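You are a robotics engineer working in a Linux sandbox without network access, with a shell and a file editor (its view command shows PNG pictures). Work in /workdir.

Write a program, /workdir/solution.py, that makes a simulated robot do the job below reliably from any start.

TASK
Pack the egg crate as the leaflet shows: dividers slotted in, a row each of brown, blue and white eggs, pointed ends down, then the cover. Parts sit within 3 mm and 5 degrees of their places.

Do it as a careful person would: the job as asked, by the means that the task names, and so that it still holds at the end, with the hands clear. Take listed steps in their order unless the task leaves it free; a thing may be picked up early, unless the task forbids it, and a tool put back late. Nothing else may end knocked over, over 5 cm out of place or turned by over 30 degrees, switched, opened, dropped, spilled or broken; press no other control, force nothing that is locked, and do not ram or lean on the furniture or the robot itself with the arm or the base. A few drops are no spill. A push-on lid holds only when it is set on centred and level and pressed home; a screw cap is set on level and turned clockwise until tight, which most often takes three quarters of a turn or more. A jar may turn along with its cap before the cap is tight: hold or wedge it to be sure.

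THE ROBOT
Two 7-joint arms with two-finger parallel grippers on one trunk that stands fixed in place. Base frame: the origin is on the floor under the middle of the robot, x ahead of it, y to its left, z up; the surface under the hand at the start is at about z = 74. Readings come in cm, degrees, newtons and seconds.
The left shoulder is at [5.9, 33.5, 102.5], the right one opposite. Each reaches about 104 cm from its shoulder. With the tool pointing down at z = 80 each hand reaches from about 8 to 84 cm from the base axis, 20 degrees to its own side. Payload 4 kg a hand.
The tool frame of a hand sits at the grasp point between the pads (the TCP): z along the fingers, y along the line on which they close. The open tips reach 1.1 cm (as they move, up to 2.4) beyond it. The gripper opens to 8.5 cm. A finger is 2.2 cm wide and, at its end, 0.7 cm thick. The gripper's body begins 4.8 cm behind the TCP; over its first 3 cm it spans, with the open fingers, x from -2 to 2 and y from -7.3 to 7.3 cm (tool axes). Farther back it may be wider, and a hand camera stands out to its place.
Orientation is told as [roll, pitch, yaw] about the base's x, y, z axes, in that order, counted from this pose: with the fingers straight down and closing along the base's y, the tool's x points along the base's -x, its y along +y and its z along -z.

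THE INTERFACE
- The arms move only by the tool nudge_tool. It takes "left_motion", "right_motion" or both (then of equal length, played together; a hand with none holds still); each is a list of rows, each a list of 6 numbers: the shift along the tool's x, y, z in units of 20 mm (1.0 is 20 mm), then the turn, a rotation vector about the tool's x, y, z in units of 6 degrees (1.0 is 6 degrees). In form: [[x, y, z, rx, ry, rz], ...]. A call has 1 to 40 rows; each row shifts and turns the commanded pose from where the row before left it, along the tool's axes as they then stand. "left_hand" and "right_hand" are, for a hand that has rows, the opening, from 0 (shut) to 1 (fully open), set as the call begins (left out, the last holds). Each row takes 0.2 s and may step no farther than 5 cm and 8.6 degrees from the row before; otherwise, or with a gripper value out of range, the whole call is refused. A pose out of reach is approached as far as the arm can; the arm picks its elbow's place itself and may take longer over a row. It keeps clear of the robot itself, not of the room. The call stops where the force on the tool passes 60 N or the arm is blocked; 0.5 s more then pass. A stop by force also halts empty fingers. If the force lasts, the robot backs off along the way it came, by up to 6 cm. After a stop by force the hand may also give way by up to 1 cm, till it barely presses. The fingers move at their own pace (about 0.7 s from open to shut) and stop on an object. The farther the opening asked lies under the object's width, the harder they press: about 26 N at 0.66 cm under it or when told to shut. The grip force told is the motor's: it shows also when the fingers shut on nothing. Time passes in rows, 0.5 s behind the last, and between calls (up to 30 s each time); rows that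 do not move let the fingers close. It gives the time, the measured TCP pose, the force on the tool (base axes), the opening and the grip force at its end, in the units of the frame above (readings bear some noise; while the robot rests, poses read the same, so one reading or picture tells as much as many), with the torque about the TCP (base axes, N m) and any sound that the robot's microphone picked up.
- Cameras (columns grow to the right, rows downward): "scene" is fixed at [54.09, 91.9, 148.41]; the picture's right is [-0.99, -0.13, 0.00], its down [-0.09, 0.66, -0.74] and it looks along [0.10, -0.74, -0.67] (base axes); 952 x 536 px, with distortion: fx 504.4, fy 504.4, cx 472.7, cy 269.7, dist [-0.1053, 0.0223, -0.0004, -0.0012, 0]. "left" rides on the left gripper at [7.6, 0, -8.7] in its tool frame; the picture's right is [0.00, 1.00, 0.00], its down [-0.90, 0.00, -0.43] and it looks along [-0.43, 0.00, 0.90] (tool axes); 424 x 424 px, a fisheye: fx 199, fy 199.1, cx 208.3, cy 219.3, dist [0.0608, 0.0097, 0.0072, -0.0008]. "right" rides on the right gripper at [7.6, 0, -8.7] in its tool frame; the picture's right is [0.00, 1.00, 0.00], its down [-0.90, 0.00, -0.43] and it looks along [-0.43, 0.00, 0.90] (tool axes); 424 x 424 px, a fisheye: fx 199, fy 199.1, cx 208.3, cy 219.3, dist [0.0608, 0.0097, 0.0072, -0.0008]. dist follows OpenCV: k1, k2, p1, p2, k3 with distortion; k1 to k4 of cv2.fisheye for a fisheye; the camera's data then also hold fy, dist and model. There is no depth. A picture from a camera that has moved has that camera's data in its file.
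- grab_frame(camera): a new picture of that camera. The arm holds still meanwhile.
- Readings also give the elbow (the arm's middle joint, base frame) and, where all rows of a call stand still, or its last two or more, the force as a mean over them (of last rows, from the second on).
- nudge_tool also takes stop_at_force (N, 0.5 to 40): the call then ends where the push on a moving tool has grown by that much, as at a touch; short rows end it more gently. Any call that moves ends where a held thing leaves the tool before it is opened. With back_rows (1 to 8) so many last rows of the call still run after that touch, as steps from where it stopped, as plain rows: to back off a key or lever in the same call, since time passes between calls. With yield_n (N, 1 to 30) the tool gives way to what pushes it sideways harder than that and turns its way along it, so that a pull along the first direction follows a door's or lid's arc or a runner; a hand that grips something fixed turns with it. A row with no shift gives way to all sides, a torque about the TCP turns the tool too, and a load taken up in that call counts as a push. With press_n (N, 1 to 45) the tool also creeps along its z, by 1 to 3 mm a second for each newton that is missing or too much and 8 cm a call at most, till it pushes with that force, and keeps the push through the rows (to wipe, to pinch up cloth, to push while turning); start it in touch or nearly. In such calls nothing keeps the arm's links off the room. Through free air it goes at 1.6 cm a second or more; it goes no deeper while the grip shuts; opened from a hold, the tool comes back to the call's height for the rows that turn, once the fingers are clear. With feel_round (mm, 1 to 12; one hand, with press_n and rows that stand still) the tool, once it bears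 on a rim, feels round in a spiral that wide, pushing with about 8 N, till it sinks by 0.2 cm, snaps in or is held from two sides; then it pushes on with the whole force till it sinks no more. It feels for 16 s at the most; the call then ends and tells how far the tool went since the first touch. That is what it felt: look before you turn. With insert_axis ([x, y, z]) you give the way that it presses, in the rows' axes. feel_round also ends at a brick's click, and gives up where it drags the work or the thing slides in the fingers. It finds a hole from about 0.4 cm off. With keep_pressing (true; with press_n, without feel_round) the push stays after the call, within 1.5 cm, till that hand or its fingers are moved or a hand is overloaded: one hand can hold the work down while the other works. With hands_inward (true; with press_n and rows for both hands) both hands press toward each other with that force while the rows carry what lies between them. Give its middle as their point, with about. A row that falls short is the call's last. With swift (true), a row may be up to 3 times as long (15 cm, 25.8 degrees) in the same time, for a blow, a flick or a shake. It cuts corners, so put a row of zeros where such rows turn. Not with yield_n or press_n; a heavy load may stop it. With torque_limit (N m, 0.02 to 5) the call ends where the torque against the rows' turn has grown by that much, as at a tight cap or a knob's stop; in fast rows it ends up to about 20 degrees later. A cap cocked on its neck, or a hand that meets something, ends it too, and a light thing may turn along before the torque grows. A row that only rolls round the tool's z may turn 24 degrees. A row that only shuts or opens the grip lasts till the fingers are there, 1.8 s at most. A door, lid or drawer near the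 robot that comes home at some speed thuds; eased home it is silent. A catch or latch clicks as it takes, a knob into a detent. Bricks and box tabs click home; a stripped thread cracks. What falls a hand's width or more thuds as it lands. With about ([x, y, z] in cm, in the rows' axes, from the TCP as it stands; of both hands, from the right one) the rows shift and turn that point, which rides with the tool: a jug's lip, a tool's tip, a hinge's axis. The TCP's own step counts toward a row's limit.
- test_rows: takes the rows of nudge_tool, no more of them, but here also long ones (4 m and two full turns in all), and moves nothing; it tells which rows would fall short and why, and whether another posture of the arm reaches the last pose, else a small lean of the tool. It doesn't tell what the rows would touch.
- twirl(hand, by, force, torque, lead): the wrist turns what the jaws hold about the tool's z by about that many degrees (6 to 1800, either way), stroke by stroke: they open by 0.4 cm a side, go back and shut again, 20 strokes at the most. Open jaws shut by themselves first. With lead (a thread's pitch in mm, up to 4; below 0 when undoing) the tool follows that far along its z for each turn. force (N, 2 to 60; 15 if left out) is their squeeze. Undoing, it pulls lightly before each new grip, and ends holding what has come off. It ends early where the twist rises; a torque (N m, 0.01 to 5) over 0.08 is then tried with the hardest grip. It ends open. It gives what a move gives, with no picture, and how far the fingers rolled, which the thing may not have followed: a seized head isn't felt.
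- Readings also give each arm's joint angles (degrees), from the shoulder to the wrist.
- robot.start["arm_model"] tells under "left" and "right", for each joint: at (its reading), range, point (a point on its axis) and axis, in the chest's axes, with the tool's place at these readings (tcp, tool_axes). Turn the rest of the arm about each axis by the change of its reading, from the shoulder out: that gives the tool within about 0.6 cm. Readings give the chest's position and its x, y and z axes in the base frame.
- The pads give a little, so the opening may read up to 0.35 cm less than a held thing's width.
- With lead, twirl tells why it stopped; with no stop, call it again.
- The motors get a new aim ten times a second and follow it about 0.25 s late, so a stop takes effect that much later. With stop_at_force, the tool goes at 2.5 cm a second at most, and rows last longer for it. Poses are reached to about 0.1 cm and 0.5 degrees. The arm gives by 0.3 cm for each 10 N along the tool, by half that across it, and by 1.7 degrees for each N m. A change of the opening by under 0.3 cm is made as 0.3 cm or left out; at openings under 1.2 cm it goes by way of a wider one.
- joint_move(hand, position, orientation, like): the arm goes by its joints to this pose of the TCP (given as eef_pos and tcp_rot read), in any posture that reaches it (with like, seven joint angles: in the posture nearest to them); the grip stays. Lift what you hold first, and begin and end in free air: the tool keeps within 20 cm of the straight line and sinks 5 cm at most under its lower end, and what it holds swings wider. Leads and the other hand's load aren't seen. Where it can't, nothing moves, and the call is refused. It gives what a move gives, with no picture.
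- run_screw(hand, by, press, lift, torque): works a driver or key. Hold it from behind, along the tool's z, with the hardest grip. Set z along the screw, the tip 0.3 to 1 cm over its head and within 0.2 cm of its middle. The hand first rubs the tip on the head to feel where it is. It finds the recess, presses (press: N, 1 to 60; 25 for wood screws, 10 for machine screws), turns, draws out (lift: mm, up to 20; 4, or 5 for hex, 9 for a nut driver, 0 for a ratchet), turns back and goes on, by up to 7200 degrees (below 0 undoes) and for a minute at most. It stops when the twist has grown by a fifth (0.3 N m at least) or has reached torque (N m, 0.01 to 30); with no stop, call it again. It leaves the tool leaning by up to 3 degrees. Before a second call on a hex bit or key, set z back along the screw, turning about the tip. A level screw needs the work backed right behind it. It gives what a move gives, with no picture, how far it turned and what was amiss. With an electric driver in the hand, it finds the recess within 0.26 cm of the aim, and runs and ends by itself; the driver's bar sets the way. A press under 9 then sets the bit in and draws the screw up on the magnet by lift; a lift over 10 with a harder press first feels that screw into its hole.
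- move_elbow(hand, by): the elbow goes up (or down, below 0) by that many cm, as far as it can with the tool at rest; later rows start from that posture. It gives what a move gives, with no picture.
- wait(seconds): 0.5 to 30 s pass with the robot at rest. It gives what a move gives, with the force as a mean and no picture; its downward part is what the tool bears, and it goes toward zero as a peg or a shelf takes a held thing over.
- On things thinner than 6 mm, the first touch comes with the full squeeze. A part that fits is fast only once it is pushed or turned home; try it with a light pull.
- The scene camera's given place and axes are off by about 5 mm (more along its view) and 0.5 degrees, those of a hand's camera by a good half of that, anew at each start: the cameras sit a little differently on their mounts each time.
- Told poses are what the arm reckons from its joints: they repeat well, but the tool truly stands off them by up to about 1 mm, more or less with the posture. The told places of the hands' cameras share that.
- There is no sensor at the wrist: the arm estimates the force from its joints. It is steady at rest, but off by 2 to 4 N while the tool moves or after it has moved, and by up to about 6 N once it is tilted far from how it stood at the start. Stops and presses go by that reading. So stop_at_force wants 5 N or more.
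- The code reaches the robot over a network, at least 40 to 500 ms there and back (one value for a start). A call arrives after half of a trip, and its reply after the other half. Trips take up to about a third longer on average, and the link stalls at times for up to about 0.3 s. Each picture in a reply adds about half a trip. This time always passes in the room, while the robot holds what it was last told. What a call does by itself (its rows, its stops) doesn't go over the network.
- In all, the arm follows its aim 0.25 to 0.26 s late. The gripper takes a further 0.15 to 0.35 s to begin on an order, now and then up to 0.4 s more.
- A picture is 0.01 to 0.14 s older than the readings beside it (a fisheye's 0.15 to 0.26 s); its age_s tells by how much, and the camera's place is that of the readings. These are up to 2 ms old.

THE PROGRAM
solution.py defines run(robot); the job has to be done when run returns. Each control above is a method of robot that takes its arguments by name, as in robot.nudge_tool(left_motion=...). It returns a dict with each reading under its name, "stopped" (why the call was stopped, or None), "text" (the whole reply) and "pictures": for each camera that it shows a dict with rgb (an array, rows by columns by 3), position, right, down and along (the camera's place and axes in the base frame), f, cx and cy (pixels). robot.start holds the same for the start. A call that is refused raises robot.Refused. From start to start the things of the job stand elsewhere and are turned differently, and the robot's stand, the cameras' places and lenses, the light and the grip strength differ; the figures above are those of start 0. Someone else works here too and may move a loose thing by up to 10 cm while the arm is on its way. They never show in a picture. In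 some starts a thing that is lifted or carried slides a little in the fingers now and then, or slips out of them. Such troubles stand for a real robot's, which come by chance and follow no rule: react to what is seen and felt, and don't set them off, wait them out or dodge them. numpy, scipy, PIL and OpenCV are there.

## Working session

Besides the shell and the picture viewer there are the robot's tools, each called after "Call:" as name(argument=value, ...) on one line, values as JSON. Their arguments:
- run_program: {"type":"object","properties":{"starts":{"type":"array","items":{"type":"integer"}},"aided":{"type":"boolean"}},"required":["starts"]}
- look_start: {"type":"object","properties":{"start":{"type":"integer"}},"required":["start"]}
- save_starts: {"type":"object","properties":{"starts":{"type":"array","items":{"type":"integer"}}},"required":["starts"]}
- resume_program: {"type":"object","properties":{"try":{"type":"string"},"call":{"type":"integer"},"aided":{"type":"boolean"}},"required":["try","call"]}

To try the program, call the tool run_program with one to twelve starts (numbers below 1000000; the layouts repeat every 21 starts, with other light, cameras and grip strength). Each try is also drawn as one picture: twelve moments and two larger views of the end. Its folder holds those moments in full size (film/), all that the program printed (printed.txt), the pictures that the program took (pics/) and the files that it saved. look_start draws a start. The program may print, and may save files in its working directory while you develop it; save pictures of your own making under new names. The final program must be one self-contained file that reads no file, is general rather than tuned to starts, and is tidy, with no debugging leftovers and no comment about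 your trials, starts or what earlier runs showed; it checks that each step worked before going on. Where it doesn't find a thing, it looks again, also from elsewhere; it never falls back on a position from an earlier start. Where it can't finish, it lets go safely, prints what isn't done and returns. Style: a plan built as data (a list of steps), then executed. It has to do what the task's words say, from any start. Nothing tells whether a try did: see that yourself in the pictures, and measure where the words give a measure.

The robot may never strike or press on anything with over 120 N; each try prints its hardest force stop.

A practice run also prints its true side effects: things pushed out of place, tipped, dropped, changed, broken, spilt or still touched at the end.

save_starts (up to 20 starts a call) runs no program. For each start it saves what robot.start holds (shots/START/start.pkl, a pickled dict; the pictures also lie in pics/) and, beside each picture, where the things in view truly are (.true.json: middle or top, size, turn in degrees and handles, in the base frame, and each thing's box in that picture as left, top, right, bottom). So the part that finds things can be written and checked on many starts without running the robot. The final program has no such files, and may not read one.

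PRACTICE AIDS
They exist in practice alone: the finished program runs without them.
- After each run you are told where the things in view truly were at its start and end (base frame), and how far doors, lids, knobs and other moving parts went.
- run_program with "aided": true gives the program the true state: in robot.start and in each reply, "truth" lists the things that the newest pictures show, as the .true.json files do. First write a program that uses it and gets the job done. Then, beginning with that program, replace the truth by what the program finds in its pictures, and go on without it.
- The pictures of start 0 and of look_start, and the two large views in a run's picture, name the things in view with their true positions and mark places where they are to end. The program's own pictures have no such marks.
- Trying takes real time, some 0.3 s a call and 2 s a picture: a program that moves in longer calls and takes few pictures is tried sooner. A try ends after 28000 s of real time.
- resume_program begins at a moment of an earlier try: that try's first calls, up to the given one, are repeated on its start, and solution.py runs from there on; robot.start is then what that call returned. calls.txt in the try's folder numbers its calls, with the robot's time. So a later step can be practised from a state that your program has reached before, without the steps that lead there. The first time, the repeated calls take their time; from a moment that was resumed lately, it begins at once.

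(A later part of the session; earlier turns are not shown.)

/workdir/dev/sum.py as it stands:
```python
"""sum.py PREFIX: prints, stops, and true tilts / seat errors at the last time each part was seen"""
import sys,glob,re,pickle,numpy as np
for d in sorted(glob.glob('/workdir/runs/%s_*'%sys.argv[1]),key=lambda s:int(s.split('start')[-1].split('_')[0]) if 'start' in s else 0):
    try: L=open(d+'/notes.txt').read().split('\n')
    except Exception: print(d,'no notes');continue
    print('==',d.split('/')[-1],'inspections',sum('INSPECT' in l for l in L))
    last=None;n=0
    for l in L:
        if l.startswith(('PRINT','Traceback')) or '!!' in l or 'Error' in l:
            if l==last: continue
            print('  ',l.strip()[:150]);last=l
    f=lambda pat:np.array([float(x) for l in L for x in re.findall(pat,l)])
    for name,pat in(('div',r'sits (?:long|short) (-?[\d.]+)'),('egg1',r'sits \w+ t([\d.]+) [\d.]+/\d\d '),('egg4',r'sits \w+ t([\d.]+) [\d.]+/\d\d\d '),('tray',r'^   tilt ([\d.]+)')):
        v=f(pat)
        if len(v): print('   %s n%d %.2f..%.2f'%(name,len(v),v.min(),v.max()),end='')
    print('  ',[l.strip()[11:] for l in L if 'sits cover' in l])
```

Call:
run_program(starts=[105,106,108,114,115,119,111,113,121,118,122,125])

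```text
start 105: the program ran to its end; ended at 797 s after 371 calls; force stops 0; side effects: none; picture: runs/019_start105/film.png
truly, at the start (base frame, cm): egg crate middle [70.8, 15.0, 75.7], turned -101.0 degrees; long divider middle [48.8, 28.7, 75.7], turned -67.0 degrees; long divider middle [51.9, 30.0, 75.7], turned -67.0 degrees; short divider middle [49.4, -10.1, 75.7], turned -91.0 degrees; short divider middle [52.8, -10.1, 75.7], turned -91.0 degrees; short divider middle [56.2, -10.2, 75.7], turned -91.0 degrees; white egg middle [70.5, -29.6, 77.4], turned -98.0 degrees; white egg middle [66.8, -9.7, 77.4], turned -98.0 degrees; white egg middle [77.7, -24.1, 77.4], turned -98.0 degrees; white egg middle [72.3, -16.9, 77.4], turned -98.0 degrees; blue egg middle [65.1, -22.4, 77.4], turned -98.0 degrees; blue egg middle [76.9, -30.4, 77.4], turned -98.0 degrees; blue egg middle [73.1, -10.5, 77.4], turned -98.0 degrees; blue egg middle [78.6, -17.7, 77.4], turned -98.0 degrees; brown egg middle [71.4, -23.2, 77.4], turned -98.0 degrees; brown egg middle [65.9, -16.0, 77.4], turned -98.0 degrees
truly, at the end (base frame, cm): egg crate middle [70.9, 14.9, 75.7], turned -102.0 degrees; long divider middle [68.2, 15.5, 76.5], turned -102.0 degrees; long divider middle [73.7, 14.4, 76.5], turned -102.0 degrees; short divider middle [72.1, 20.4, 76.5], turned -12.0 degrees; short divider middle [70.9, 14.9, 76.5], turned -12.0 degrees; short divider middle [69.8, 9.5, 76.5], turned -12.0 degrees; white egg middle [63.7, 7.8, 77.4], turned -68.0 degrees; white egg middle [67.1, 24.3, 77.4], turned -113.0 degrees; white egg middle [64.9, 13.3, 77.4], turned -68.0 degrees; white egg middle [66.0, 18.8, 77.4], turned -113.0 degrees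; blue egg middle [70.4, 12.2, 77.4], turned -68.0 degrees; blue egg middle [69.2, 6.7, 77.4], turned -90.0 degrees; blue egg middle [72.6, 23.2, 77.4], turned -113.0 degrees; blue egg middle [71.5, 17.7, 77.4], turned -87.0 degrees; brown egg middle [75.8, 11.1, 77.4], turned -100.0 degrees; brown egg middle [77.0, 16.6, 77.4], turned -113.0 degrees

start 106: the program ran to its end; ended at 1010 s after 500 calls; force stops 0; side effects: none; picture: runs/019_start106/film.png
truly, at the start (base frame, cm): egg crate middle [72.5, 17.6, 75.7], turned -93.0 degrees; long divider middle [50.4, 41.5, 75.7], turned -74.0 degrees; long divider middle [53.7, 42.4, 75.7], turned -74.0 degrees; short divider middle [47.8, 1.2, 75.7], turned -101.0 degrees; short divider middle [51.2, 0.6, 75.7], turned -101.0 degrees; short divider middle [54.5, -0.1, 75.7], turned -101.0 degrees; white egg middle [70.3, -23.7, 77.4], turned -88.0 degrees; white egg middle [63.2, -4.7, 77.4], turned -88.0 degrees; white egg middle [76.4, -17.1, 77.4], turned -88.0 degrees; white egg middle [69.8, -10.9, 77.4], turned -88.0 degrees; blue egg middle [63.6, -17.5, 77.4], turned -88.0 degrees; blue egg middle [76.7, -23.5, 77.4], turned -88.0 degrees; blue egg middle [69.6, -4.5, 77.4], turned -88.0 degrees; blue egg middle [76.2, -10.7, 77.4], turned -88.0 degrees; brown egg middle [70.0, -17.3, 77.4], turned -88.0 degrees; brown egg middle [63.4, -11.1, 77.4], turned -88.0 degrees
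truly, at the end (base frame, cm): egg crate middle [72.9, 18.0, 75.7], turned -93.0 degrees; long divider middle [70.2, 18.2, 76.5], turned -93.0 degrees; long divider middle [75.8, 17.9, 76.5], turned -93.0 degrees; short divider middle [73.3, 23.6, 76.5], turned -3.0 degrees; short divider middle [72.9, 18.0, 76.5], turned -3.0 degrees; short divider middle [72.6, 12.5, 76.5], turned -3.0 degrees; white egg middle [66.9, 10.0, 77.4], turned -48.0 degrees; white egg middle [67.8, 26.7, 77.4], turned -104.0 degrees; white egg middle [67.2, 15.6, 77.4], turned -59.0 degrees; white egg middle [67.5, 21.1, 77.4], turned -59.0 degrees; blue egg middle [72.8, 15.2, 77.4], turned -59.0 degrees; blue egg middle [72.5, 9.7, 77.4], turned -82.0 degrees; blue egg middle [73.4, 26.4, 77.4], turned -104.0 degrees; blue egg middle [73.1, 20.8, 77.4], turned -82.0 degrees; brown egg middle [78.4, 14.9, 77.4], turned -104.0 degrees; brown egg middle [78.7, 20.5, 77.4], turned -82.0 degrees

start 108: the program ran to its end; ended at 695 s after 390 calls; force stops 0; side effects: none; picture: runs/019_start108/film.png
truly, at the start (base frame, cm): egg crate middle [72.8, 13.6, 75.7], turned -82.0 degrees; long divider middle [49.7, 30.5, 75.7], turned -107.0 degrees; long divider middle [52.9, 29.5, 75.7], turned -107.0 degrees; short divider middle [47.5, -4.9, 75.7], turned -79.0 degrees; short divider middle [50.9, -4.3, 75.7], turned -79.0 degrees; short divider middle [54.2, -3.6, 75.7], turned -79.0 degrees; white egg middle [71.1, -28.1, 77.4], turned -88.0 degrees; white egg middle [63.9, -9.2, 77.4], turned -88.0 degrees; white egg middle [77.3, -21.4, 77.4], turned -88.0 degrees; white egg middle [70.6, -15.3, 77.4], turned -88.0 degrees; blue egg middle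 [64.5, -21.9, 77.4], turned -88.0 degrees; blue egg middle [77.5, -27.8, 77.4], turned -88.0 degrees; blue egg middle [70.3, -8.9, 77.4], turned -88.0 degrees; blue egg middle [77.0, -15.0, 77.4], turned -88.0 degrees; brown egg middle [70.9, -21.7, 77.4], turned -88.0 degrees; brown egg middle [64.2, -15.5, 77.4], turned -88.0 degrees
truly, at the end (base frame, cm): egg crate middle [66.5, 15.3, 75.7], turned -82.0 degrees; long divider middle [69.3, 15.7, 76.5], turned 98.0 degrees; long divider middle [63.7, 14.9, 76.5], turned 98.0 degrees; short divider middle [67.2, 9.8, 76.5], turned 8.0 degrees; short divider middle [66.5, 15.3, 76.5], turned 8.0 degrees; short divider middle [65.7, 20.9, 76.5], turned 8.0 degrees; white egg middle [62.0, 6.2, 77.4], turned -36.0 degrees; white egg middle [59.8, 22.9, 77.4], turned -83.0 degrees; white egg middle [61.3, 11.8, 77.4], turned -49.0 degrees; white egg middle [60.5, 17.3, 77.4], turned -82.0 degrees; blue egg middle [66.8, 12.5, 77.4], turned -49.0 degrees; blue egg middle [67.6, 7.0, 77.4], turned -70.0 degrees; blue egg middle [65.4, 23.6, 77.4], turned -94.0 degrees; blue egg middle [66.1, 18.1, 77.4], turned -94.0 degrees; brown egg middle [72.4, 13.3, 77.4], turned -81.0 degrees; brown egg middle [71.6, 18.8, 77.4], turned -71.0 degrees

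start 114: the program ran to its end; ended at 681 s after 397 calls; force stops 0; side effects: none; picture: runs/019_start114/film.png
truly, at the start (base frame, cm): egg crate middle [68.3, 14.3, 75.7], turned -89.0 degrees; long divider middle [45.4, 29.9, 75.7], turned -89.0 degrees; long divider middle [48.8, 30.0, 75.7], turned -89.0 degrees; short divider middle [45.2, -9.3, 75.7], turned -90.0 degrees; short divider middle [48.6, -9.3, 75.7], turned -90.0 degrees; short divider middle [52.0, -9.3, 75.7], turned -90.0 degrees; white egg middle [70.3, -25.3, 77.4], turned -84.0 degrees; white egg middle [62.0, -6.9, 77.4], turned -84.0 degrees; white egg middle [76.0, -18.3, 77.4], turned -84.0 degrees; white egg middle [69.0, -12.6, 77.4], turned -84.0 degrees; blue egg middle [63.3, -19.6, 77.4], turned -84.0 degrees; blue egg middle [76.7, -24.7, 77.4], turned -84.0 degrees; blue egg middle [68.4, -6.2, 77.4], turned -84.0 degrees; blue egg middle [75.4, -12.0, 77.4], turned -84.0 degrees; brown egg middle [69.6, -19.0, 77.4], turned -84.0 degrees; brown egg middle [62.6, -13.2, 77.4], turned -84.0 degrees
truly, at the end (base frame, cm): egg crate middle [68.3, 14.4, 75.7], turned -88.0 degrees; long divider middle [65.6, 14.3, 76.5], turned -88.0 degrees; long divider middle [71.2, 14.4, 76.5], turned -88.0 degrees; short divider middle [68.5, 8.8, 76.5], turned 2.0 degrees; short divider middle [68.4, 14.4, 76.5], turned 2.0 degrees; short divider middle [68.2, 19.9, 76.5], turned 2.0 degrees; white egg middle [63.0, 5.8, 77.4], turned -39.0 degrees; white egg middle [62.5, 22.6, 77.4], turned -83.0 degrees; white egg middle [62.8, 11.4, 77.4], turned -42.0 degrees; white egg middle [62.7, 17.0, 77.4], turned -83.0 degrees; blue egg middle [68.4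, 11.6, 77.4], turned -55.0 degrees; blue egg middle [68.6, 6.0, 77.4], turned -77.0 degrees; blue egg middle [68.1, 22.8, 77.4], turned -100.0 degrees; blue egg middle [68.3, 17.2, 77.4], turned -100.0 degrees; brown egg middle [74.0, 11.7, 77.4], turned -90.0 degrees; brown egg middle [73.9, 17.3, 77.4], turned -77.0 degrees

start 115: the program ran to its end; ended at 684 s after 372 calls; force stops 0; side effects: none; picture: runs/019_start115/film.png
truly, at the start (base frame, cm): egg crate middle [73.4, 17.1, 75.7], turned -86.0 degrees; long divider middle [49.9, 42.9, 75.7], turned -81.0 degrees; long divider middle [53.3, 43.4, 75.7], turned -81.0 degrees; short divider middle [47.1, 0.8, 75.7], turned -90.0 degrees; short divider middle [50.5, 0.8, 75.7], turned -90.0 degrees; short divider middle [53.9, 0.8, 75.7], turned -90.0 degrees; white egg middle [68.7, -28.0, 77.4], turned -96.0 degrees; white egg middle [64.4, -8.2, 77.4], turned -96.0 degrees; white egg middle [75.7, -22.4, 77.4], turned -96.0 degrees; white egg middle [70.1, -15.3, 77.4], turned -96.0 degrees; blue egg middle [63.0, -21.0, 77.4], turned -96.0 degrees; blue egg middle [75.0, -28.7, 77.4], turned -96.0 degrees; blue egg middle [70.8, -8.9, 77.4], turned -96.0 degrees; blue egg middle [76.5, -16.0, 77.4], turned -96.0 degrees; brown egg middle [69.4, -21.7, 77.4], turned -96.0 degrees; brown egg middle [63.7, -14.6, 77.4], turned -96.0 degrees
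truly, at the end (base frame, cm): egg crate middle [73.4, 17.2, 75.7], turned -85.0 degrees; long divider middle [70.6, 17.0, 76.5], turned -85.0 degrees; long divider middle [76.2, 17.4, 76.5], turned 94.0 degrees; short divider middle [73.9, 11.6, 76.5], turned 5.0 degrees; short divider middle [73.4, 17.2, 76.5], turned 5.0 degrees; short divider middle [73.0, 22.8, 76.5], turned 5.0 degrees; white egg middle [68.5, 8.4, 77.4], turned -52.0 degrees; white egg middle [67.2, 25.1, 77.4], turned -97.0 degrees; white egg middle [68.0, 14.0, 77.4], turned -52.0 degrees; white egg middle [67.6, 19.5, 77.4], turned -97.0 degrees; blue egg middle [73.6, 14.4, 77.4], turned -52.0 degrees; blue egg middle [74.1, 8.8, 77.4], turned -74.0 degrees; blue egg middle [72.7, 25.6, 77.4], turned -97.0 degrees; blue egg middle [73.2, 20.0, 77.4], turned -97.0 degrees; brown egg middle [79.2, 14.9, 77.4], turned -81.0 degrees; brown egg middle [78.8, 20.4, 77.4], turned -74.0 degrees

start 119: the program ran to its end; ended at 636 s after 365 calls; force stops 0; side effects: none; picture: runs/019_start119/film.png
truly, at the start (base frame, cm): egg crate middle [68.4, 15.6, 75.7], turned -86.0 degrees; long divider middle [48.2, 36.8, 75.7], turned -70.0 degrees; long divider middle [51.4, 38.0, 75.7], turned -70.0 degrees; short divider middle [46.7, -12.6, 75.7], turned -80.0 degrees; short divider middle [50.1, -12.0, 75.7], turned -80.0 degrees; short divider middle [53.4, -11.4, 75.7], turned -80.0 degrees; white egg middle [69.0, -25.6, 77.4], turned -88.0 degrees; white egg middle [62.0, -6.6, 77.4], turned -88.0 degrees; white egg middle [75.2, -19.0, 77.4], turned -88.0 degrees; white egg middle [68.6, -12.8, 77.4], turned -88.0 degrees; blue egg middle [62.4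, -19.4, 77.4], turned -88.0 degrees; blue egg middle [75.4, -25.4, 77.4], turned -88.0 degrees; blue egg middle [68.4, -6.4, 77.4], turned -88.0 degrees; blue egg middle [75.0, -12.6, 77.4], turned -88.0 degrees; brown egg middle [68.8, -19.2, 77.4], turned -88.0 degrees; brown egg middle [62.2, -13.0, 77.4], turned -88.0 degrees
truly, at the end (base frame, cm): egg crate middle [68.6, 15.6, 75.7], turned -85.0 degrees; long divider middle [65.8, 15.4, 76.5], turned -85.0 degrees; long divider middle [71.4, 15.9, 76.5], turned -85.0 degrees; short divider middle [69.0, 10.1, 76.5], turned 5.0 degrees; short divider middle [68.6, 15.6, 76.5], turned 5.0 degrees; short divider middle [68.1, 21.2, 76.5], turned 5.0 degrees; white egg middle [63.6, 6.8, 77.4], turned -39.0 degrees; white egg middle [62.3, 23.6, 77.4], turned -97.0 degrees; white egg middle [63.2, 12.4, 77.4], turned -52.0 degrees; white egg middle [62.7, 18.0, 77.4], turned -85.0 degrees; blue egg middle [68.8, 12.8, 77.4], turned -52.0 degrees; blue egg middle [69.2, 7.3, 77.4], turned -72.0 degrees; blue egg middle [67.9, 24.0, 77.4], turned -97.0 degrees; blue egg middle [68.3, 18.4, 77.4], turned -97.0 degrees; brown egg middle [74.4, 13.3, 77.4], turned -87.0 degrees; brown egg middle [73.9, 18.9, 77.4], turned -74.0 degrees

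start 111: the program ran to its end; ended at 722 s after 390 calls; force stops 0; side effects: none; picture: runs/019_start111/film.png
truly, at the start (base frame, cm): egg crate middle [69.4, 17.1, 75.7], turned -95.0 degrees; long divider middle [50.4, 33.0, 75.7], turned -86.0 degrees; long divider middle [53.8, 33.3, 75.7], turned -86.0 degrees; short divider middle [46.8, -10.4, 75.7], turned -79.0 degrees; short divider middle [50.1, -9.8, 75.7], turned -79.0 degrees; short divider middle [53.5, -9.2, 75.7], turned -79.0 degrees; white egg middle [67.8, -22.5, 77.4], turned -91.0 degrees; white egg middle [61.7, -3.2, 77.4], turned -91.0 degrees; white egg middle [74.3, -16.2, 77.4], turned -91.0 degrees; white egg middle [68.0, -9.7, 77.4], turned -91.0 degrees; blue egg middle [61.5, -16.0, 77.4], turned -91.0 degrees; blue egg middle [74.2, -22.6, 77.4], turned -91.0 degrees; blue egg middle [68.1, -3.3, 77.4], turned -91.0 degrees; blue egg middle [74.4, -9.8, 77.4], turned -91.0 degrees; brown egg middle [67.9, -16.1, 77.4], turned -91.0 degrees; brown egg middle [61.6, -9.6, 77.4], turned -91.0 degrees
truly, at the end (base frame, cm): egg crate middle [69.4, 17.1, 75.7], turned -95.0 degrees; long divider middle [66.6, 17.3, 76.5], turned -95.0 degrees; long divider middle [72.2, 16.9, 76.5], turned -95.0 degrees; short divider middle [69.0, 11.5, 76.5], turned -5.0 degrees; short divider middle [69.4, 17.1, 76.5], turned -5.0 degrees; short divider middle [69.9, 22.7, 76.5], turned -5.0 degrees; white egg middle [63.1, 9.2, 77.4], turned -61.0 degrees; white egg middle [64.5, 26.0, 77.4], turned -106.0 degrees; white egg middle [63.6, 14.8, 77.4], turned -61.0 degrees; white egg middle [64.1, 20.4, 77.4], turned -61.0 degrees; blue egg middle [69.2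, 14.3, 77.4], turned -61.0 degrees; blue egg middle [68.7, 8.7, 77.4], turned -83.0 degrees; blue egg middle [70.1, 25.5, 77.4], turned -106.0 degrees; blue egg middle [69.6, 19.9, 77.4], turned -106.0 degrees; brown egg middle [74.8, 13.9, 77.4], turned -106.0 degrees; brown egg middle [75.2, 19.4, 77.4], turned -84.0 degrees

start 113: the program ran to its end; ended at 816 s after 396 calls; force stops 0; side effects: none; picture: runs/019_start113/film.png
truly, at the start (base frame, cm): egg crate middle [70.9, 12.6, 75.7], turned -83.0 degrees; long divider middle [47.8, 37.0, 75.7], turned -94.0 degrees; long divider middle [51.2, 36.7, 75.7], turned -94.0 degrees; short divider middle [47.7, 0.4, 75.7], turned -99.0 degrees; short divider middle [51.0, -0.2, 75.7], turned -99.0 degrees; short divider middle [54.4, -0.7, 75.7], turned -99.0 degrees; white egg middle [69.8, -28.8, 77.4], turned -90.0 degrees; white egg middle [63.3, -9.6, 77.4], turned -90.0 degrees; white egg middle [76.2, -22.3, 77.4], turned -90.0 degrees; white egg middle [69.7, -16.0, 77.4], turned -90.0 degrees; blue egg middle [63.4, -22.4, 77.4], turned -90.0 degrees; blue egg middle [76.2, -28.7, 77.4], turned -90.0 degrees; blue egg middle [69.7, -9.6, 77.4], turned -90.0 degrees; blue egg middle [76.1, -15.9, 77.4], turned -90.0 degrees; brown egg middle [69.8, -22.4, 77.4], turned -90.0 degrees; brown egg middle [63.3, -16.0, 77.4], turned -90.0 degrees
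truly, at the end (base frame, cm): egg crate middle [70.9, 12.7, 75.7], turned -83.0 degrees; long divider middle [73.7, 13.1, 76.5], turned 97.0 degrees; long divider middle [68.1, 12.4, 76.5], turned 97.0 degrees; short divider middle [70.3, 18.3, 76.5], turned 7.0 degrees; short divider middle [70.9, 12.7, 76.5], turned 7.0 degrees; short divider middle [71.6, 7.2, 76.5], turned 7.0 degrees; white egg middle [66.3, 3.7, 77.4], turned -39.0 degrees; white egg middle [64.4, 20.4, 77.4], turned -95.0 degrees; white egg middle [65.7, 9.3, 77.4], turned -50.0 degrees; white egg middle [65.0, 14.8, 77.4], turned -83.0 degrees; blue egg middle [71.2, 9.9, 77.4], turned -50.0 degrees; blue egg middle [71.9, 4.3, 77.4], turned -72.0 degrees; blue egg middle [69.9, 21.0, 77.4], turned -95.0 degrees; blue egg middle [70.6, 15.5, 77.4], turned -95.0 degrees; brown egg middle [76.8, 10.6, 77.4], turned -84.0 degrees; brown egg middle [76.1, 16.1, 77.4], turned -72.0 degrees

start 121: the program ran to its end; ended at 685 s after 396 calls; force stops 0; side effects: none; picture: runs/019_start121/film.png
truly, at the start (base frame, cm): egg crate middle [69.5, 16.4, 75.7], turned -88.0 degrees; long divider middle [45.4, 33.2, 75.7], turned -90.0 degrees; long divider middle [48.8, 33.2, 75.7], turned -90.0 degrees; short divider middle [46.1, -2.2, 75.7], turned -96.0 degrees; short divider middle [49.5, -2.6, 75.7], turned -96.0 degrees; short divider middle [52.9, -2.9, 75.7], turned -96.0 degrees; white egg middle [68.5, -26.4, 77.4], turned -105.0 degrees; white egg middle [67.1, -6.2, 77.4], turned -105.0 degrees; white egg middle [76.3, -21.8, 77.4], turned -105.0 degrees; white egg middle [71.7, -14.0, 77.4], turned -105.0 degrees; blue egg middle [63.9, -18.6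, 77.4], turned -105.0 degrees; blue egg middle [74.7, -28.0, 77.4], turned -105.0 degrees; blue egg middle [73.3, -7.8, 77.4], turned -105.0 degrees; blue egg middle [77.9, -15.6, 77.4], turned -105.0 degrees; brown egg middle [70.1, -20.2, 77.4], turned -105.0 degrees; brown egg middle [65.5, -12.4, 77.4], turned -105.0 degrees
truly, at the end (base frame, cm): egg crate middle [69.5, 16.4, 75.7], turned -88.0 degrees; long divider middle [72.3, 16.5, 76.5], turned -88.0 degrees; long divider middle [66.7, 16.3, 76.5], turned -88.0 degrees; short divider middle [69.4, 22.0, 76.5], turned 2.0 degrees; short divider middle [69.5, 16.4, 76.5], turned 2.0 degrees; short divider middle [69.7, 10.8, 76.5], turned 2.0 degrees; white egg middle [64.2, 7.8, 77.4], turned -55.0 degrees; white egg middle [63.7, 24.6, 77.4], turned -122.0 degrees; white egg middle [64.0, 13.4, 77.4], turned -74.0 degrees; white egg middle [63.8, 19.0, 77.4], turned -122.0 degrees; blue egg middle [69.6, 13.6, 77.4], turned -77.0 degrees; blue egg middle [69.7, 8.0, 77.4], turned -76.0 degrees; blue egg middle [69.3, 24.8, 77.4], turned -100.0 degrees; blue egg middle [69.4, 19.2, 77.4], turned -100.0 degrees; brown egg middle [75.2, 13.8, 77.4], turned -93.0 degrees; brown egg middle [75.0, 19.4, 77.4], turned -100.0 degrees

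start 118: the program ran to its end; ended at 728 s after 374 calls; force stops 0; side effects: none; picture: runs/019_start118/film.png
truly, at the start (base frame, cm): egg crate middle [68.8, 16.4, 75.7], turned -81.0 degrees; long divider middle [47.3, 40.4, 75.7], turned -99.0 degrees; long divider middle [50.6, 39.8, 75.7], turned -99.0 degrees; short divider middle [48.9, -9.9, 75.7], turned -85.0 degrees; short divider middle [52.3, -9.6, 75.7], turned -85.0 degrees; short divider middle [55.7, -9.3, 75.7], turned -85.0 degrees; white egg middle [69.8, -27.4, 77.4], turned -94.0 degrees; white egg middle [64.7, -7.8, 77.4], turned -94.0 degrees; white egg middle [76.6, -21.4, 77.4], turned -94.0 degrees; white egg middle [70.7, -14.6, 77.4], turned -94.0 degrees; blue egg middle [63.9, -20.6, 77.4], turned -94.0 degrees; blue egg middle [76.2, -27.8, 77.4], turned -94.0 degrees; blue egg middle [71.1, -8.2, 77.4], turned -94.0 degrees; blue egg middle [77.1, -15.0, 77.4], turned -94.0 degrees; brown egg middle [70.3, -21.0, 77.4], turned -94.0 degrees; brown egg middle [64.3, -14.2, 77.4], turned -94.0 degrees
truly, at the end (base frame, cm): egg crate middle [69.0, 16.4, 75.7], turned -80.0 degrees; long divider middle [71.8, 16.9, 76.5], turned 100.0 degrees; long divider middle [66.3, 15.9, 76.5], turned 100.0 degrees; short divider middle [70.0, 10.8, 76.5], turned 10.0 degrees; short divider middle [69.0, 16.4, 76.5], turned 10.0 degrees; short divider middle [68.1, 21.9, 76.5], turned 10.0 degrees; white egg middle [64.9, 7.1, 77.4], turned -46.0 degrees; white egg middle [62.0, 23.7, 77.4], turned -91.0 degrees; white egg middle [64.0, 12.7, 77.4], turned -46.0 degrees; white egg middle [63.0, 18.2, 77.4], turned -91.0 degrees; blue egg middle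 [69.5, 13.6, 77.4], turned -46.0 degrees; blue egg middle [70.4, 8.1, 77.4], turned -68.0 degrees; blue egg middle [67.6, 24.7, 77.4], turned -91.0 degrees; blue egg middle [68.5, 19.1, 77.4], turned -91.0 degrees; brown egg middle [75.0, 14.6, 77.4], turned -69.0 degrees; brown egg middle [74.0, 20.1, 77.4], turned -69.0 degrees

start 122: the program ran to its end; ended at 693 s after 366 calls; force stops 0; side effects: none; picture: runs/019_start122/film.png
truly, at the start (base frame, cm): egg crate middle [73.9, 15.0, 75.7], turned -87.0 degrees; long divider middle [48.8, 34.1, 75.7], turned -107.0 degrees; long divider middle [52.1, 33.2, 75.7], turned -107.0 degrees; short divider middle [45.2, 1.4, 75.7], turned -91.0 degrees; short divider middle [48.6, 1.3, 75.7], turned -91.0 degrees; short divider middle [52.0, 1.3, 75.7], turned -91.0 degrees; white egg middle [68.9, -24.4, 77.4], turned -95.0 degrees; white egg middle [64.1, -4.8, 77.4], turned -95.0 degrees; white egg middle [75.8, -18.6, 77.4], turned -95.0 degrees; white egg middle [69.9, -11.7, 77.4], turned -95.0 degrees; blue egg middle [63.0, -17.5, 77.4], turned -95.0 degrees; blue egg middle [75.3, -24.9, 77.4], turned -95.0 degrees; blue egg middle [70.5, -5.3, 77.4], turned -95.0 degrees; blue egg middle [76.3, -12.2, 77.4], turned -95.0 degrees; brown egg middle [69.4, -18.0, 77.4], turned -95.0 degrees; brown egg middle [63.6, -11.1, 77.4], turned -95.0 degrees
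truly, at the end (base frame, cm): egg crate middle [74.0, 15.0, 75.7], turned -87.0 degrees; long divider middle [76.8, 15.1, 76.5], turned 93.0 degrees; long divider middle [71.2, 14.8, 76.5], turned 93.0 degrees; short divider middle [73.7, 20.6, 76.5], turned 3.0 degrees; short divider middle [74.0, 15.0, 76.5], turned 3.0 degrees; short divider middle [74.3, 9.4, 76.5], turned 3.0 degrees; white egg middle [68.9, 6.3, 77.4], turned -53.0 degrees; white egg middle [67.9, 23.1, 77.4], turned -98.0 degrees; white egg middle [68.6, 11.9, 77.4], turned -53.0 degrees; white egg middle [68.3, 17.5, 77.4], turned -98.0 degrees; blue egg middle [74.1, 12.2, 77.4], turned -53.0 degrees; blue egg middle [74.4, 6.6, 77.4], turned -76.0 degrees; blue egg middle [73.5, 23.4, 77.4], turned -98.0 degrees; blue egg middle [73.8, 17.8, 77.4], turned -98.0 degrees; brown egg middle [79.7, 12.5, 77.4], turned -85.0 degrees; brown egg middle [79.4, 18.1, 77.4], turned -74.0 degrees

start 125: the program ran to its end; ended at 717 s after 372 calls; force stops 0; side effects: none; picture: runs/019_start125/film.png
truly, at the start (base frame, cm): egg crate middle [72.3, 15.7, 75.7], turned -101.0 degrees; long divider middle [49.0, 41.7, 75.7], turned -87.0 degrees; long divider middle [52.4, 41.9, 75.7], turned -87.0 degrees; short divider middle [46.6, -7.3, 75.7], turned -93.0 degrees; short divider middle [50.0, -7.5, 75.7], turned -93.0 degrees; short divider middle [53.4, -7.7, 75.7], turned -93.0 degrees; white egg middle [69.3, -29.5, 77.4], turned -103.0 degrees; white egg middle [67.3, -9.4, 77.4], turned -103.0 degrees; white egg middle [76.9, -24.7, 77.4], turned -103.0 degrees; white egg middle [72.1, -17.1, 77.4], turned -103.0 degrees; blue egg middle [64.4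, -21.9, 77.4], turned -103.0 degrees; blue egg middle [75.5, -31.0, 77.4], turned -103.0 degrees; blue egg middle [73.5, -10.8, 77.4], turned -103.0 degrees; blue egg middle [78.3, -18.5, 77.4], turned -103.0 degrees; brown egg middle [70.7, -23.3, 77.4], turned -103.0 degrees; brown egg middle [65.9, -15.6, 77.4], turned -103.0 degrees
truly, at the end (base frame, cm): egg crate middle [72.2, 15.6, 75.7], turned -102.0 degrees; long divider middle [69.4, 16.2, 76.5], turned -102.0 degrees; long divider middle [74.9, 15.1, 76.5], turned 78.0 degrees; short divider middle [73.3, 21.1, 76.5], turned -12.0 degrees; short divider middle [72.2, 15.6, 76.5], turned -12.0 degrees; short divider middle [71.1, 10.2, 76.5], turned -12.0 degrees; white egg middle [65.0, 8.5, 77.4], turned -68.0 degrees; white egg middle [68.3, 25.0, 77.4], turned -135.0 degrees; white egg middle [66.1, 14.0, 77.4], turned -68.0 degrees; white egg middle [67.2, 19.5, 77.4], turned -88.0 degrees; blue egg middle [71.6, 12.9, 77.4], turned -89.0 degrees; blue egg middle [70.5, 7.4, 77.4], turned -90.0 degrees; blue egg middle [73.8, 23.9, 77.4], turned -113.0 degrees; blue egg middle [72.7, 18.4, 77.4], turned -113.0 degrees; brown egg middle [77.1, 11.8, 77.4], turned -101.0 degrees; brown egg middle [78.2, 17.3, 77.4], turned -113.0 degrees
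```

```bash
cd /workdir; python3 dev/sum.py 019 | cut -c1-200; grep "agree crate" runs/019_start108/notes.txt | cut -c1-80 | awk '{k=substr($3,1,4)} k!=p{print NR": "$0; p=k}' | head -20
```

```text
== 019_start105 inspections 2
   PRINT The crate is packed.
   div n5 0.95..0.99   egg1 n12 0.10..1.90   egg4 n12 0.10..1.10   tray n12 0.10..1.20   ['<-0.02 -0.01 0.06 y0.1 t0.2> 0.88/318', '<-0.03 0.00 0.07 y-0.0 t0.2> 0.83/1836']
== 019_start106 inspections 8
   !! call 249 t=508.9 stopped: stopped in row 5 (left hand): the held thing left the tool; the commanded pose is now the measured one
   PRINT blue egg 2: it is not in the hand
   PRINT blue egg 2: it does not sit well
   !! call 289 t=589.9 stopped: stopped in row 8 (left hand): the force on the tool changed by as much as was asked; the commanded pose now lies on the r
   PRINT white egg 1: it does not sit well
   PRINT brown egg 4: it does not sit well
   PRINT The crate is packed.
   div n5 0.86..0.99   egg1 n15 0.70..9.60   egg4 n58 0.40..7.30   tray n12 0.10..1.10   ['<-0.01 -0.01 0.05 y0.0 t0.4> 0.86/314', '<-0.02 0.03 0.05 y-0.0 t0.2> 0.78/1892']
== 019_start108 inspections 2
   PRINT The crate is packed.
   div n5 0.96..0.99   egg1 n12 0.60..2.50   egg4 n12 0.50..1.80   tray n12 0.10..1.70   ['<0.03 0.02 0.07 y0.0 t0.2> 0.86/315', '<0.09 0.07 0.07 y-0.1 t0.0> 0.76/1796']
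== 019_start111 inspections 3
   !! call 111 t=201.0 stopped: stopped in row 5 (left hand): the held thing left the tool; the commanded pose is now the measured one
   PRINT left short divider: it is not in the hand
   PRINT The crate is packed.
   div n8 0.96..1.00   egg1 n12 0.40..2.20   egg4 n12 0.20..1.40   tray n12 0.10..1.80   ['<0.00 0.00 0.08 y-0.1 t0.2> 0.84/319', '<0.02 -0.01 0.07 y-0.1 t0.4> 0.82/1793']
== 019_start113 inspections 3
   !! call 41 t=86.1 stopped: stopped in row 4 (left hand): the held thing left the tool; the commanded pose is now the measured one
   PRINT far long divider: it is not in the hand
   !! joint move from [60.4, 7.2, 66.1, 122.6, 163.2, -30.5, -163.0]
   !! joint move to [-38.3, 7.8, -44.1, 120.1, 14.7, 29.8, -15.4]
   PRINT The crate is packed.
   div n6 0.96..1.00   egg1 n12 0.70..2.90   egg4 n12 0.80..2.70   tray n12 0.10..2.40   ['<0.04 -0.07 -0.02 y-0.1 t0.7> 0.85/298', '<0.09 -0.06 -0.00 y0.1 t1.1> 0.82/1782']
== 019_start114 inspections 3
   PRINT white egg 1: it does not sit well
   PRINT The crate is packed.
   div n5 0.95..0.97   egg1 n13 0.50..3.10   egg4 n24 0.10..3.60   tray n12 0.20..1.80   ['<-0.01 -0.01 0.06 y0.0 t0.2> 0.79/332', '<-0.02 0.01 0.07 y0.1 t0.3> 0.79/1739']
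== 019_start115 inspections 2
   PRINT The crate is packed.
   div n5 0.88..0.99   egg1 n12 0.20..1.50   egg4 n12 0.10..1.70   tray n12 0.20..1.20   ['<0.01 -0.01 0.07 y-0.1 t0.2> 0.74/355', '<0.08 -0.01 0.09 y-0.2 t0.4> 0.73/1834']
== 019_start118 inspections 2
   PRINT The crate is packed.
   div n5 0.97..0.99   egg1 n12 0.20..2.10   egg4 n12 0.20..2.20   tray n12 0.20..1.10   ['<-0.03 -0.01 0.04 y-0.0 t0.2> 0.84/316', '<-0.00 -0.02 0.04 y0.1 t0.2> 0.83/1840']
== 019_start119 inspections 2
   PRINT The crate is packed.
   div n5 0.94..0.99   egg1 n12 0.10..1.30   egg4 n12 0.10..1.60   tray n12 0.20..1.20   ['<-0.01 -0.02 0.01 y-0.0 t0.1> 0.77/318', '<-0.00 -0.07 0.05 y-0.0 t0.3> 0.78/1849']
== 019_start121 inspections 3
   PRINT far long divider: it has shifted in the fingers
   !! call 48 t=81.9 stopped: stopped in row 7 (left hand): the force on the tool changed by as much as was asked; the commanded pose now lies on the row
   PRINT The crate is packed.
   div n5 0.97..0.99   egg1 n12 0.40..3.80   egg4 n15 0.30..3.40   tray n12 0.20..2.30   ['<-0.05 -0.01 0.09 y-0.1 t0.1> 0.82/291', '<-0.09 0.00 0.08 y-0.2 t0.2> 0.79/1702']
== 019_start122 inspections 2
   PRINT The crate is packed.
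   div n5 0.96..0.99   egg1 n12 0.30..2.50   egg4 n12 0.10..1.90   tray n12 0.00..1.90   ['<-0.04 0.03 0.10 y-0.0 t0.2> 0.92/273', '<-0.09 0.02 0.07 y-0.1 t0.2> 0.78/1786']
== 019_start125 inspections 2
   PRINT The crate is packed.
   div n5 0.96..1.00   egg1 n12 0.00..1.00   egg4 n12 0.10..1.20   tray n12 0.00..1.00   ['<-0.04 0.01 0.10 y-0.0 t0.1> 0.86/270', '<-0.03 -0.00 0.04 y-0.0 t0.7> 0.83/1806']
1:    agree crate <73.00 13.90 74.00 y-82.6 t0.0> 0.98/592 bare 0.00
2:    agree crate <72.27 19.46 74.00 y-82.6 t0.0> 0.61/617 bare 0.23
3:    agree crate <67.42 13.18 74.00 y-82.6 t0.0> 0.54/507 bare 0.28
4:    agree crate <73.00 13.90 74.00 y-82.6 t0.0> 0.98/594 bare 0.00
6:    agree crate <72.86 13.91 74.00 y-81.7 t0.0> 0.74/567 bare 0.00
9:    agree crate <73.07 13.64 74.00 y-80.7 t0.0> 0.07/451 bare 0.30
10:    agree crate <71.34 25.80 74.00 y-80.6 t0.0> 0.14/442 bare 0.31
11:    agree crate <72.30 20.81 74.00 y-90.1 t0.0> 0.12/562 bare 0.29
13:    agree crate <68.43 25.63 74.00 y-97.1 t0.0> 0.14/407 bare 0.21
14:    agree crate <72.67 14.40 74.00 y-80.4 t0.0> 0.12/675 bare 0.34
15:    agree crate <66.16 15.38 74.00 y-82.1 t0.0> 0.98/531 bare 0.00
16:    agree crate <71.71 16.16 74.00 y-82.1 t0.0> 0.47/663 bare 0.26
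17:    agree crate <68.51 16.17 74.00 y-103.2 t0.0> 0.19/580 bare 0.14
18:    agree crate <66.13 15.34 74.00 y-83.0 t0.0> 0.58/525 bare 0.00
23:    agree crate <65.03 11.57 74.00 y-65.9 t0.0> 0.11/529 bare 0.14
25:    agree crate <66.15 15.52 74.00 y-81.9 t0.0> 0.97/609 bare 0.00
29:    agree crate <65.88 15.34 74.00 y-82.8 t0.0> 0.95/536 bare 0.00
30:    agree crate <66.03 15.52 74.00 y-82.8 t0.0> 0.97/505 bare 0.00
```

```bash
cd /workdir; awk '/left the tool/{f=1} f' runs/019_start106/notes.txt | grep -v "agree\|^   hold\|entry\|overhang\|on edge\|picture\|^   tilt\|measure" | awk '/^   sits/{printf "%s ", $3; s=1; next} {if(s)print ""; s=0; print}' | cut -c1-165 | head -90
```

```text
PRINT blue egg 2: it is not in the hand
STEP blue egg 2
   recognise blue evidence 0.76 <76.55 -11.12 77.27 y-36.6 t152.7> score 0.82 <76.60 -11.05 77.78 y66.4 t23.4> [0.82 0.59 0.82 0.82 0.82 0.26 0.8  0.29 0.31 0.5  0.6
STEP blue egg 2
   option 9.07 left turn 240 grip 4.5 <-0.87 0.00 1.31 y0.0 t130.0> (5.5, True) <76.49 -10.78 79.32 y-49.8 t153.0>
   in hand [-0.    0.02  0.02] [ 0. -0.  0.] [1.   0.99 0.44]
   down [-0.02 -0.11 -0.05] [-1.6  1.6  1.3]
t9.6 
STEP blue egg 1
INSPECT
t1.6 t2.1 t1.7 t2.7 t0.8 t1.5 t7.3 
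PRINT blue egg 2: it does not sit well
STEP blue egg 2
   option 10.19 left turn 45 grip 0.7 <-0.62 0.00 1.44 y0.0 t140.0> (4.85, True) <73.10 21.13 79.42 y-46.2 t146.7>
   !! call 289 t=589.9 stopped: stopped in row 8 (left hand): the force on the tool changed by as much as was asked; the commanded pose now lies on the row's line, a
   in hand [ 0.07  0.01 -0.27] [ 0.  0. -0.] [1.   0.99 0.95]
   down [ 0.03 -0.14 -0.04] [-2.6  0.   0.4]
t1.8 
STEP blue egg 1
INSPECT
t1.7 t1.4 t2.0 t2.4 t1.2 t1.6 t0.7 
STEP blue egg 1
   option 3.24 left turn 60 grip 0.0 <-0.50 0.00 1.49 y0.0 t145.0> (5.5, True) <69.15 -4.25 79.28 y-28.0 t145.0>
   in hand [ 0.04  0.01 -0.12] [-0.  0.  0.] [0.97 0.96 0.95]
   down [ 0.02 -0.08 -0.03] [-1.1  0.9  0.6]
t2.9 
STEP white egg 2
   option 3.13 right turn 105 grip 0.0 <-0.50 0.00 1.49 y0.0 t145.0> (5.5, True) <69.48 -10.98 79.42 y16.6 t145.0>
   in hand [ 0.03 -0.04 -0.04] [-0.  0. -0.] [0.97 0.96 0.94]
   down [ 0.03 -0.01 -0.02] [1.5 1.4 0.2]
t0.7 
STEP white egg 1
   option 3.38 left turn 60 grip 0.0 <-0.50 0.00 1.49 y0.0 t145.0> (5.5, True) <62.77 -4.43 79.28 y-28.1 t145.0>
   in hand [ 0.03  0.01 -0.22] [ 0. -0. -0.] [1.   0.99 0.95]
   down [-0.   -0.08 -0.01] [-0.5  0.5  2. ]
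t9.0 
STEP white egg 3
INSPECT
t1.6 t1.8 t1.9 t2.9 t1.4 t1.7 t0.9 t0.8 t1.0 t5.0 
PRINT white egg 1: it does not sit well
STEP white egg 1
   option 6.41 left turn 45 grip 0.0 <-0.50 0.00 1.49 y0.0 t145.0> (5.5, True) <67.77 26.99 79.45 y-47.8 t149.9>
   in hand [ 0.06  0.02 -0.33] [0. 0. 0.] [0.98 0.96 0.95]
   down [-0.01 -0.11  0.02] [ 0.7 -0.1  3.1]
t3.9 
STEP white egg 3
INSPECT
t1.4 t1.0 t1.9 t3.5 
PRINT brown egg 4: it does not sit well
t1.5 t1.2 t1.0 t0.7 t0.7 t1.0 
STEP brown egg 4
   option 10.54 right turn 135 grip 1.4 <-0.31 0.00 1.54 y0.0 t152.0> (4.85, True) <77.86 9.05 79.44 y41.1 t148.6>
   in hand [-0.01 -0.   -0.34] [ 0. -0. -0.] [0.5  0.78 0.77]
   down [0.03 0.07 0.14] [1.5 1.7 2.9]
t1.1 
STEP white egg 3
INSPECT
t1.7 t1.4 t2.2 t0.5 t1.0 t0.6 t0.7 t1.1 t0.5 t0.8 
STEP white egg 3
   option 3.17 right turn 105 grip 0.0 <-0.50 0.00 1.49 y0.0 t145.0> (5.5, True) <76.07 -17.23 79.42 y16.6 t145.0>
   in hand [ 0.03 -0.01 -0.06] [-0.  0. -0.] [1.   0.96 0.94]
   down [ 0.    0.01 -0.03] [0.2 1.8 0.1]
t0.8 
STEP white egg 4
   option 2.79 right turn 90 grip 0.0 <-0.50 0.00 1.49 y0.0 t145.0> (5.5, True) <69.72 -23.60 79.28 y1.4 t145.0>
   in hand [ 0.01 -0.02 -0.14] [-0.  0. -0.] [0.95 0.96 0.95]
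   down [-0.01 -0.04 -0.04] [ 0.9 -0.7  0.5]
t1.3 
STEP cover
INSPECT
t1.4 t1.2 t2.0 t1.7 t1.3 t1.2 t0.5 t0.8 t0.4 t0.8 t1.5 t1.6 
STEP cover
   option 1.82 left turn 0 grip 0.0 <-0.41 0.00 8.00 y0.0 t170.0> (3.5999999999999996, True) <71.81 49.70 82.00 y-86.1 t170.0>
   in hand [-0.03 -0.01 -0.07] [ 0.04  0.31 -0.06] [0.62 0.6  0.56]
   down [-0.03 -0.   -0.08] [-1.1  0.9 -3.4]
<-0.01 
STEP cover
INSPECT
<-0.02 
PRINT The crate is packed.
```

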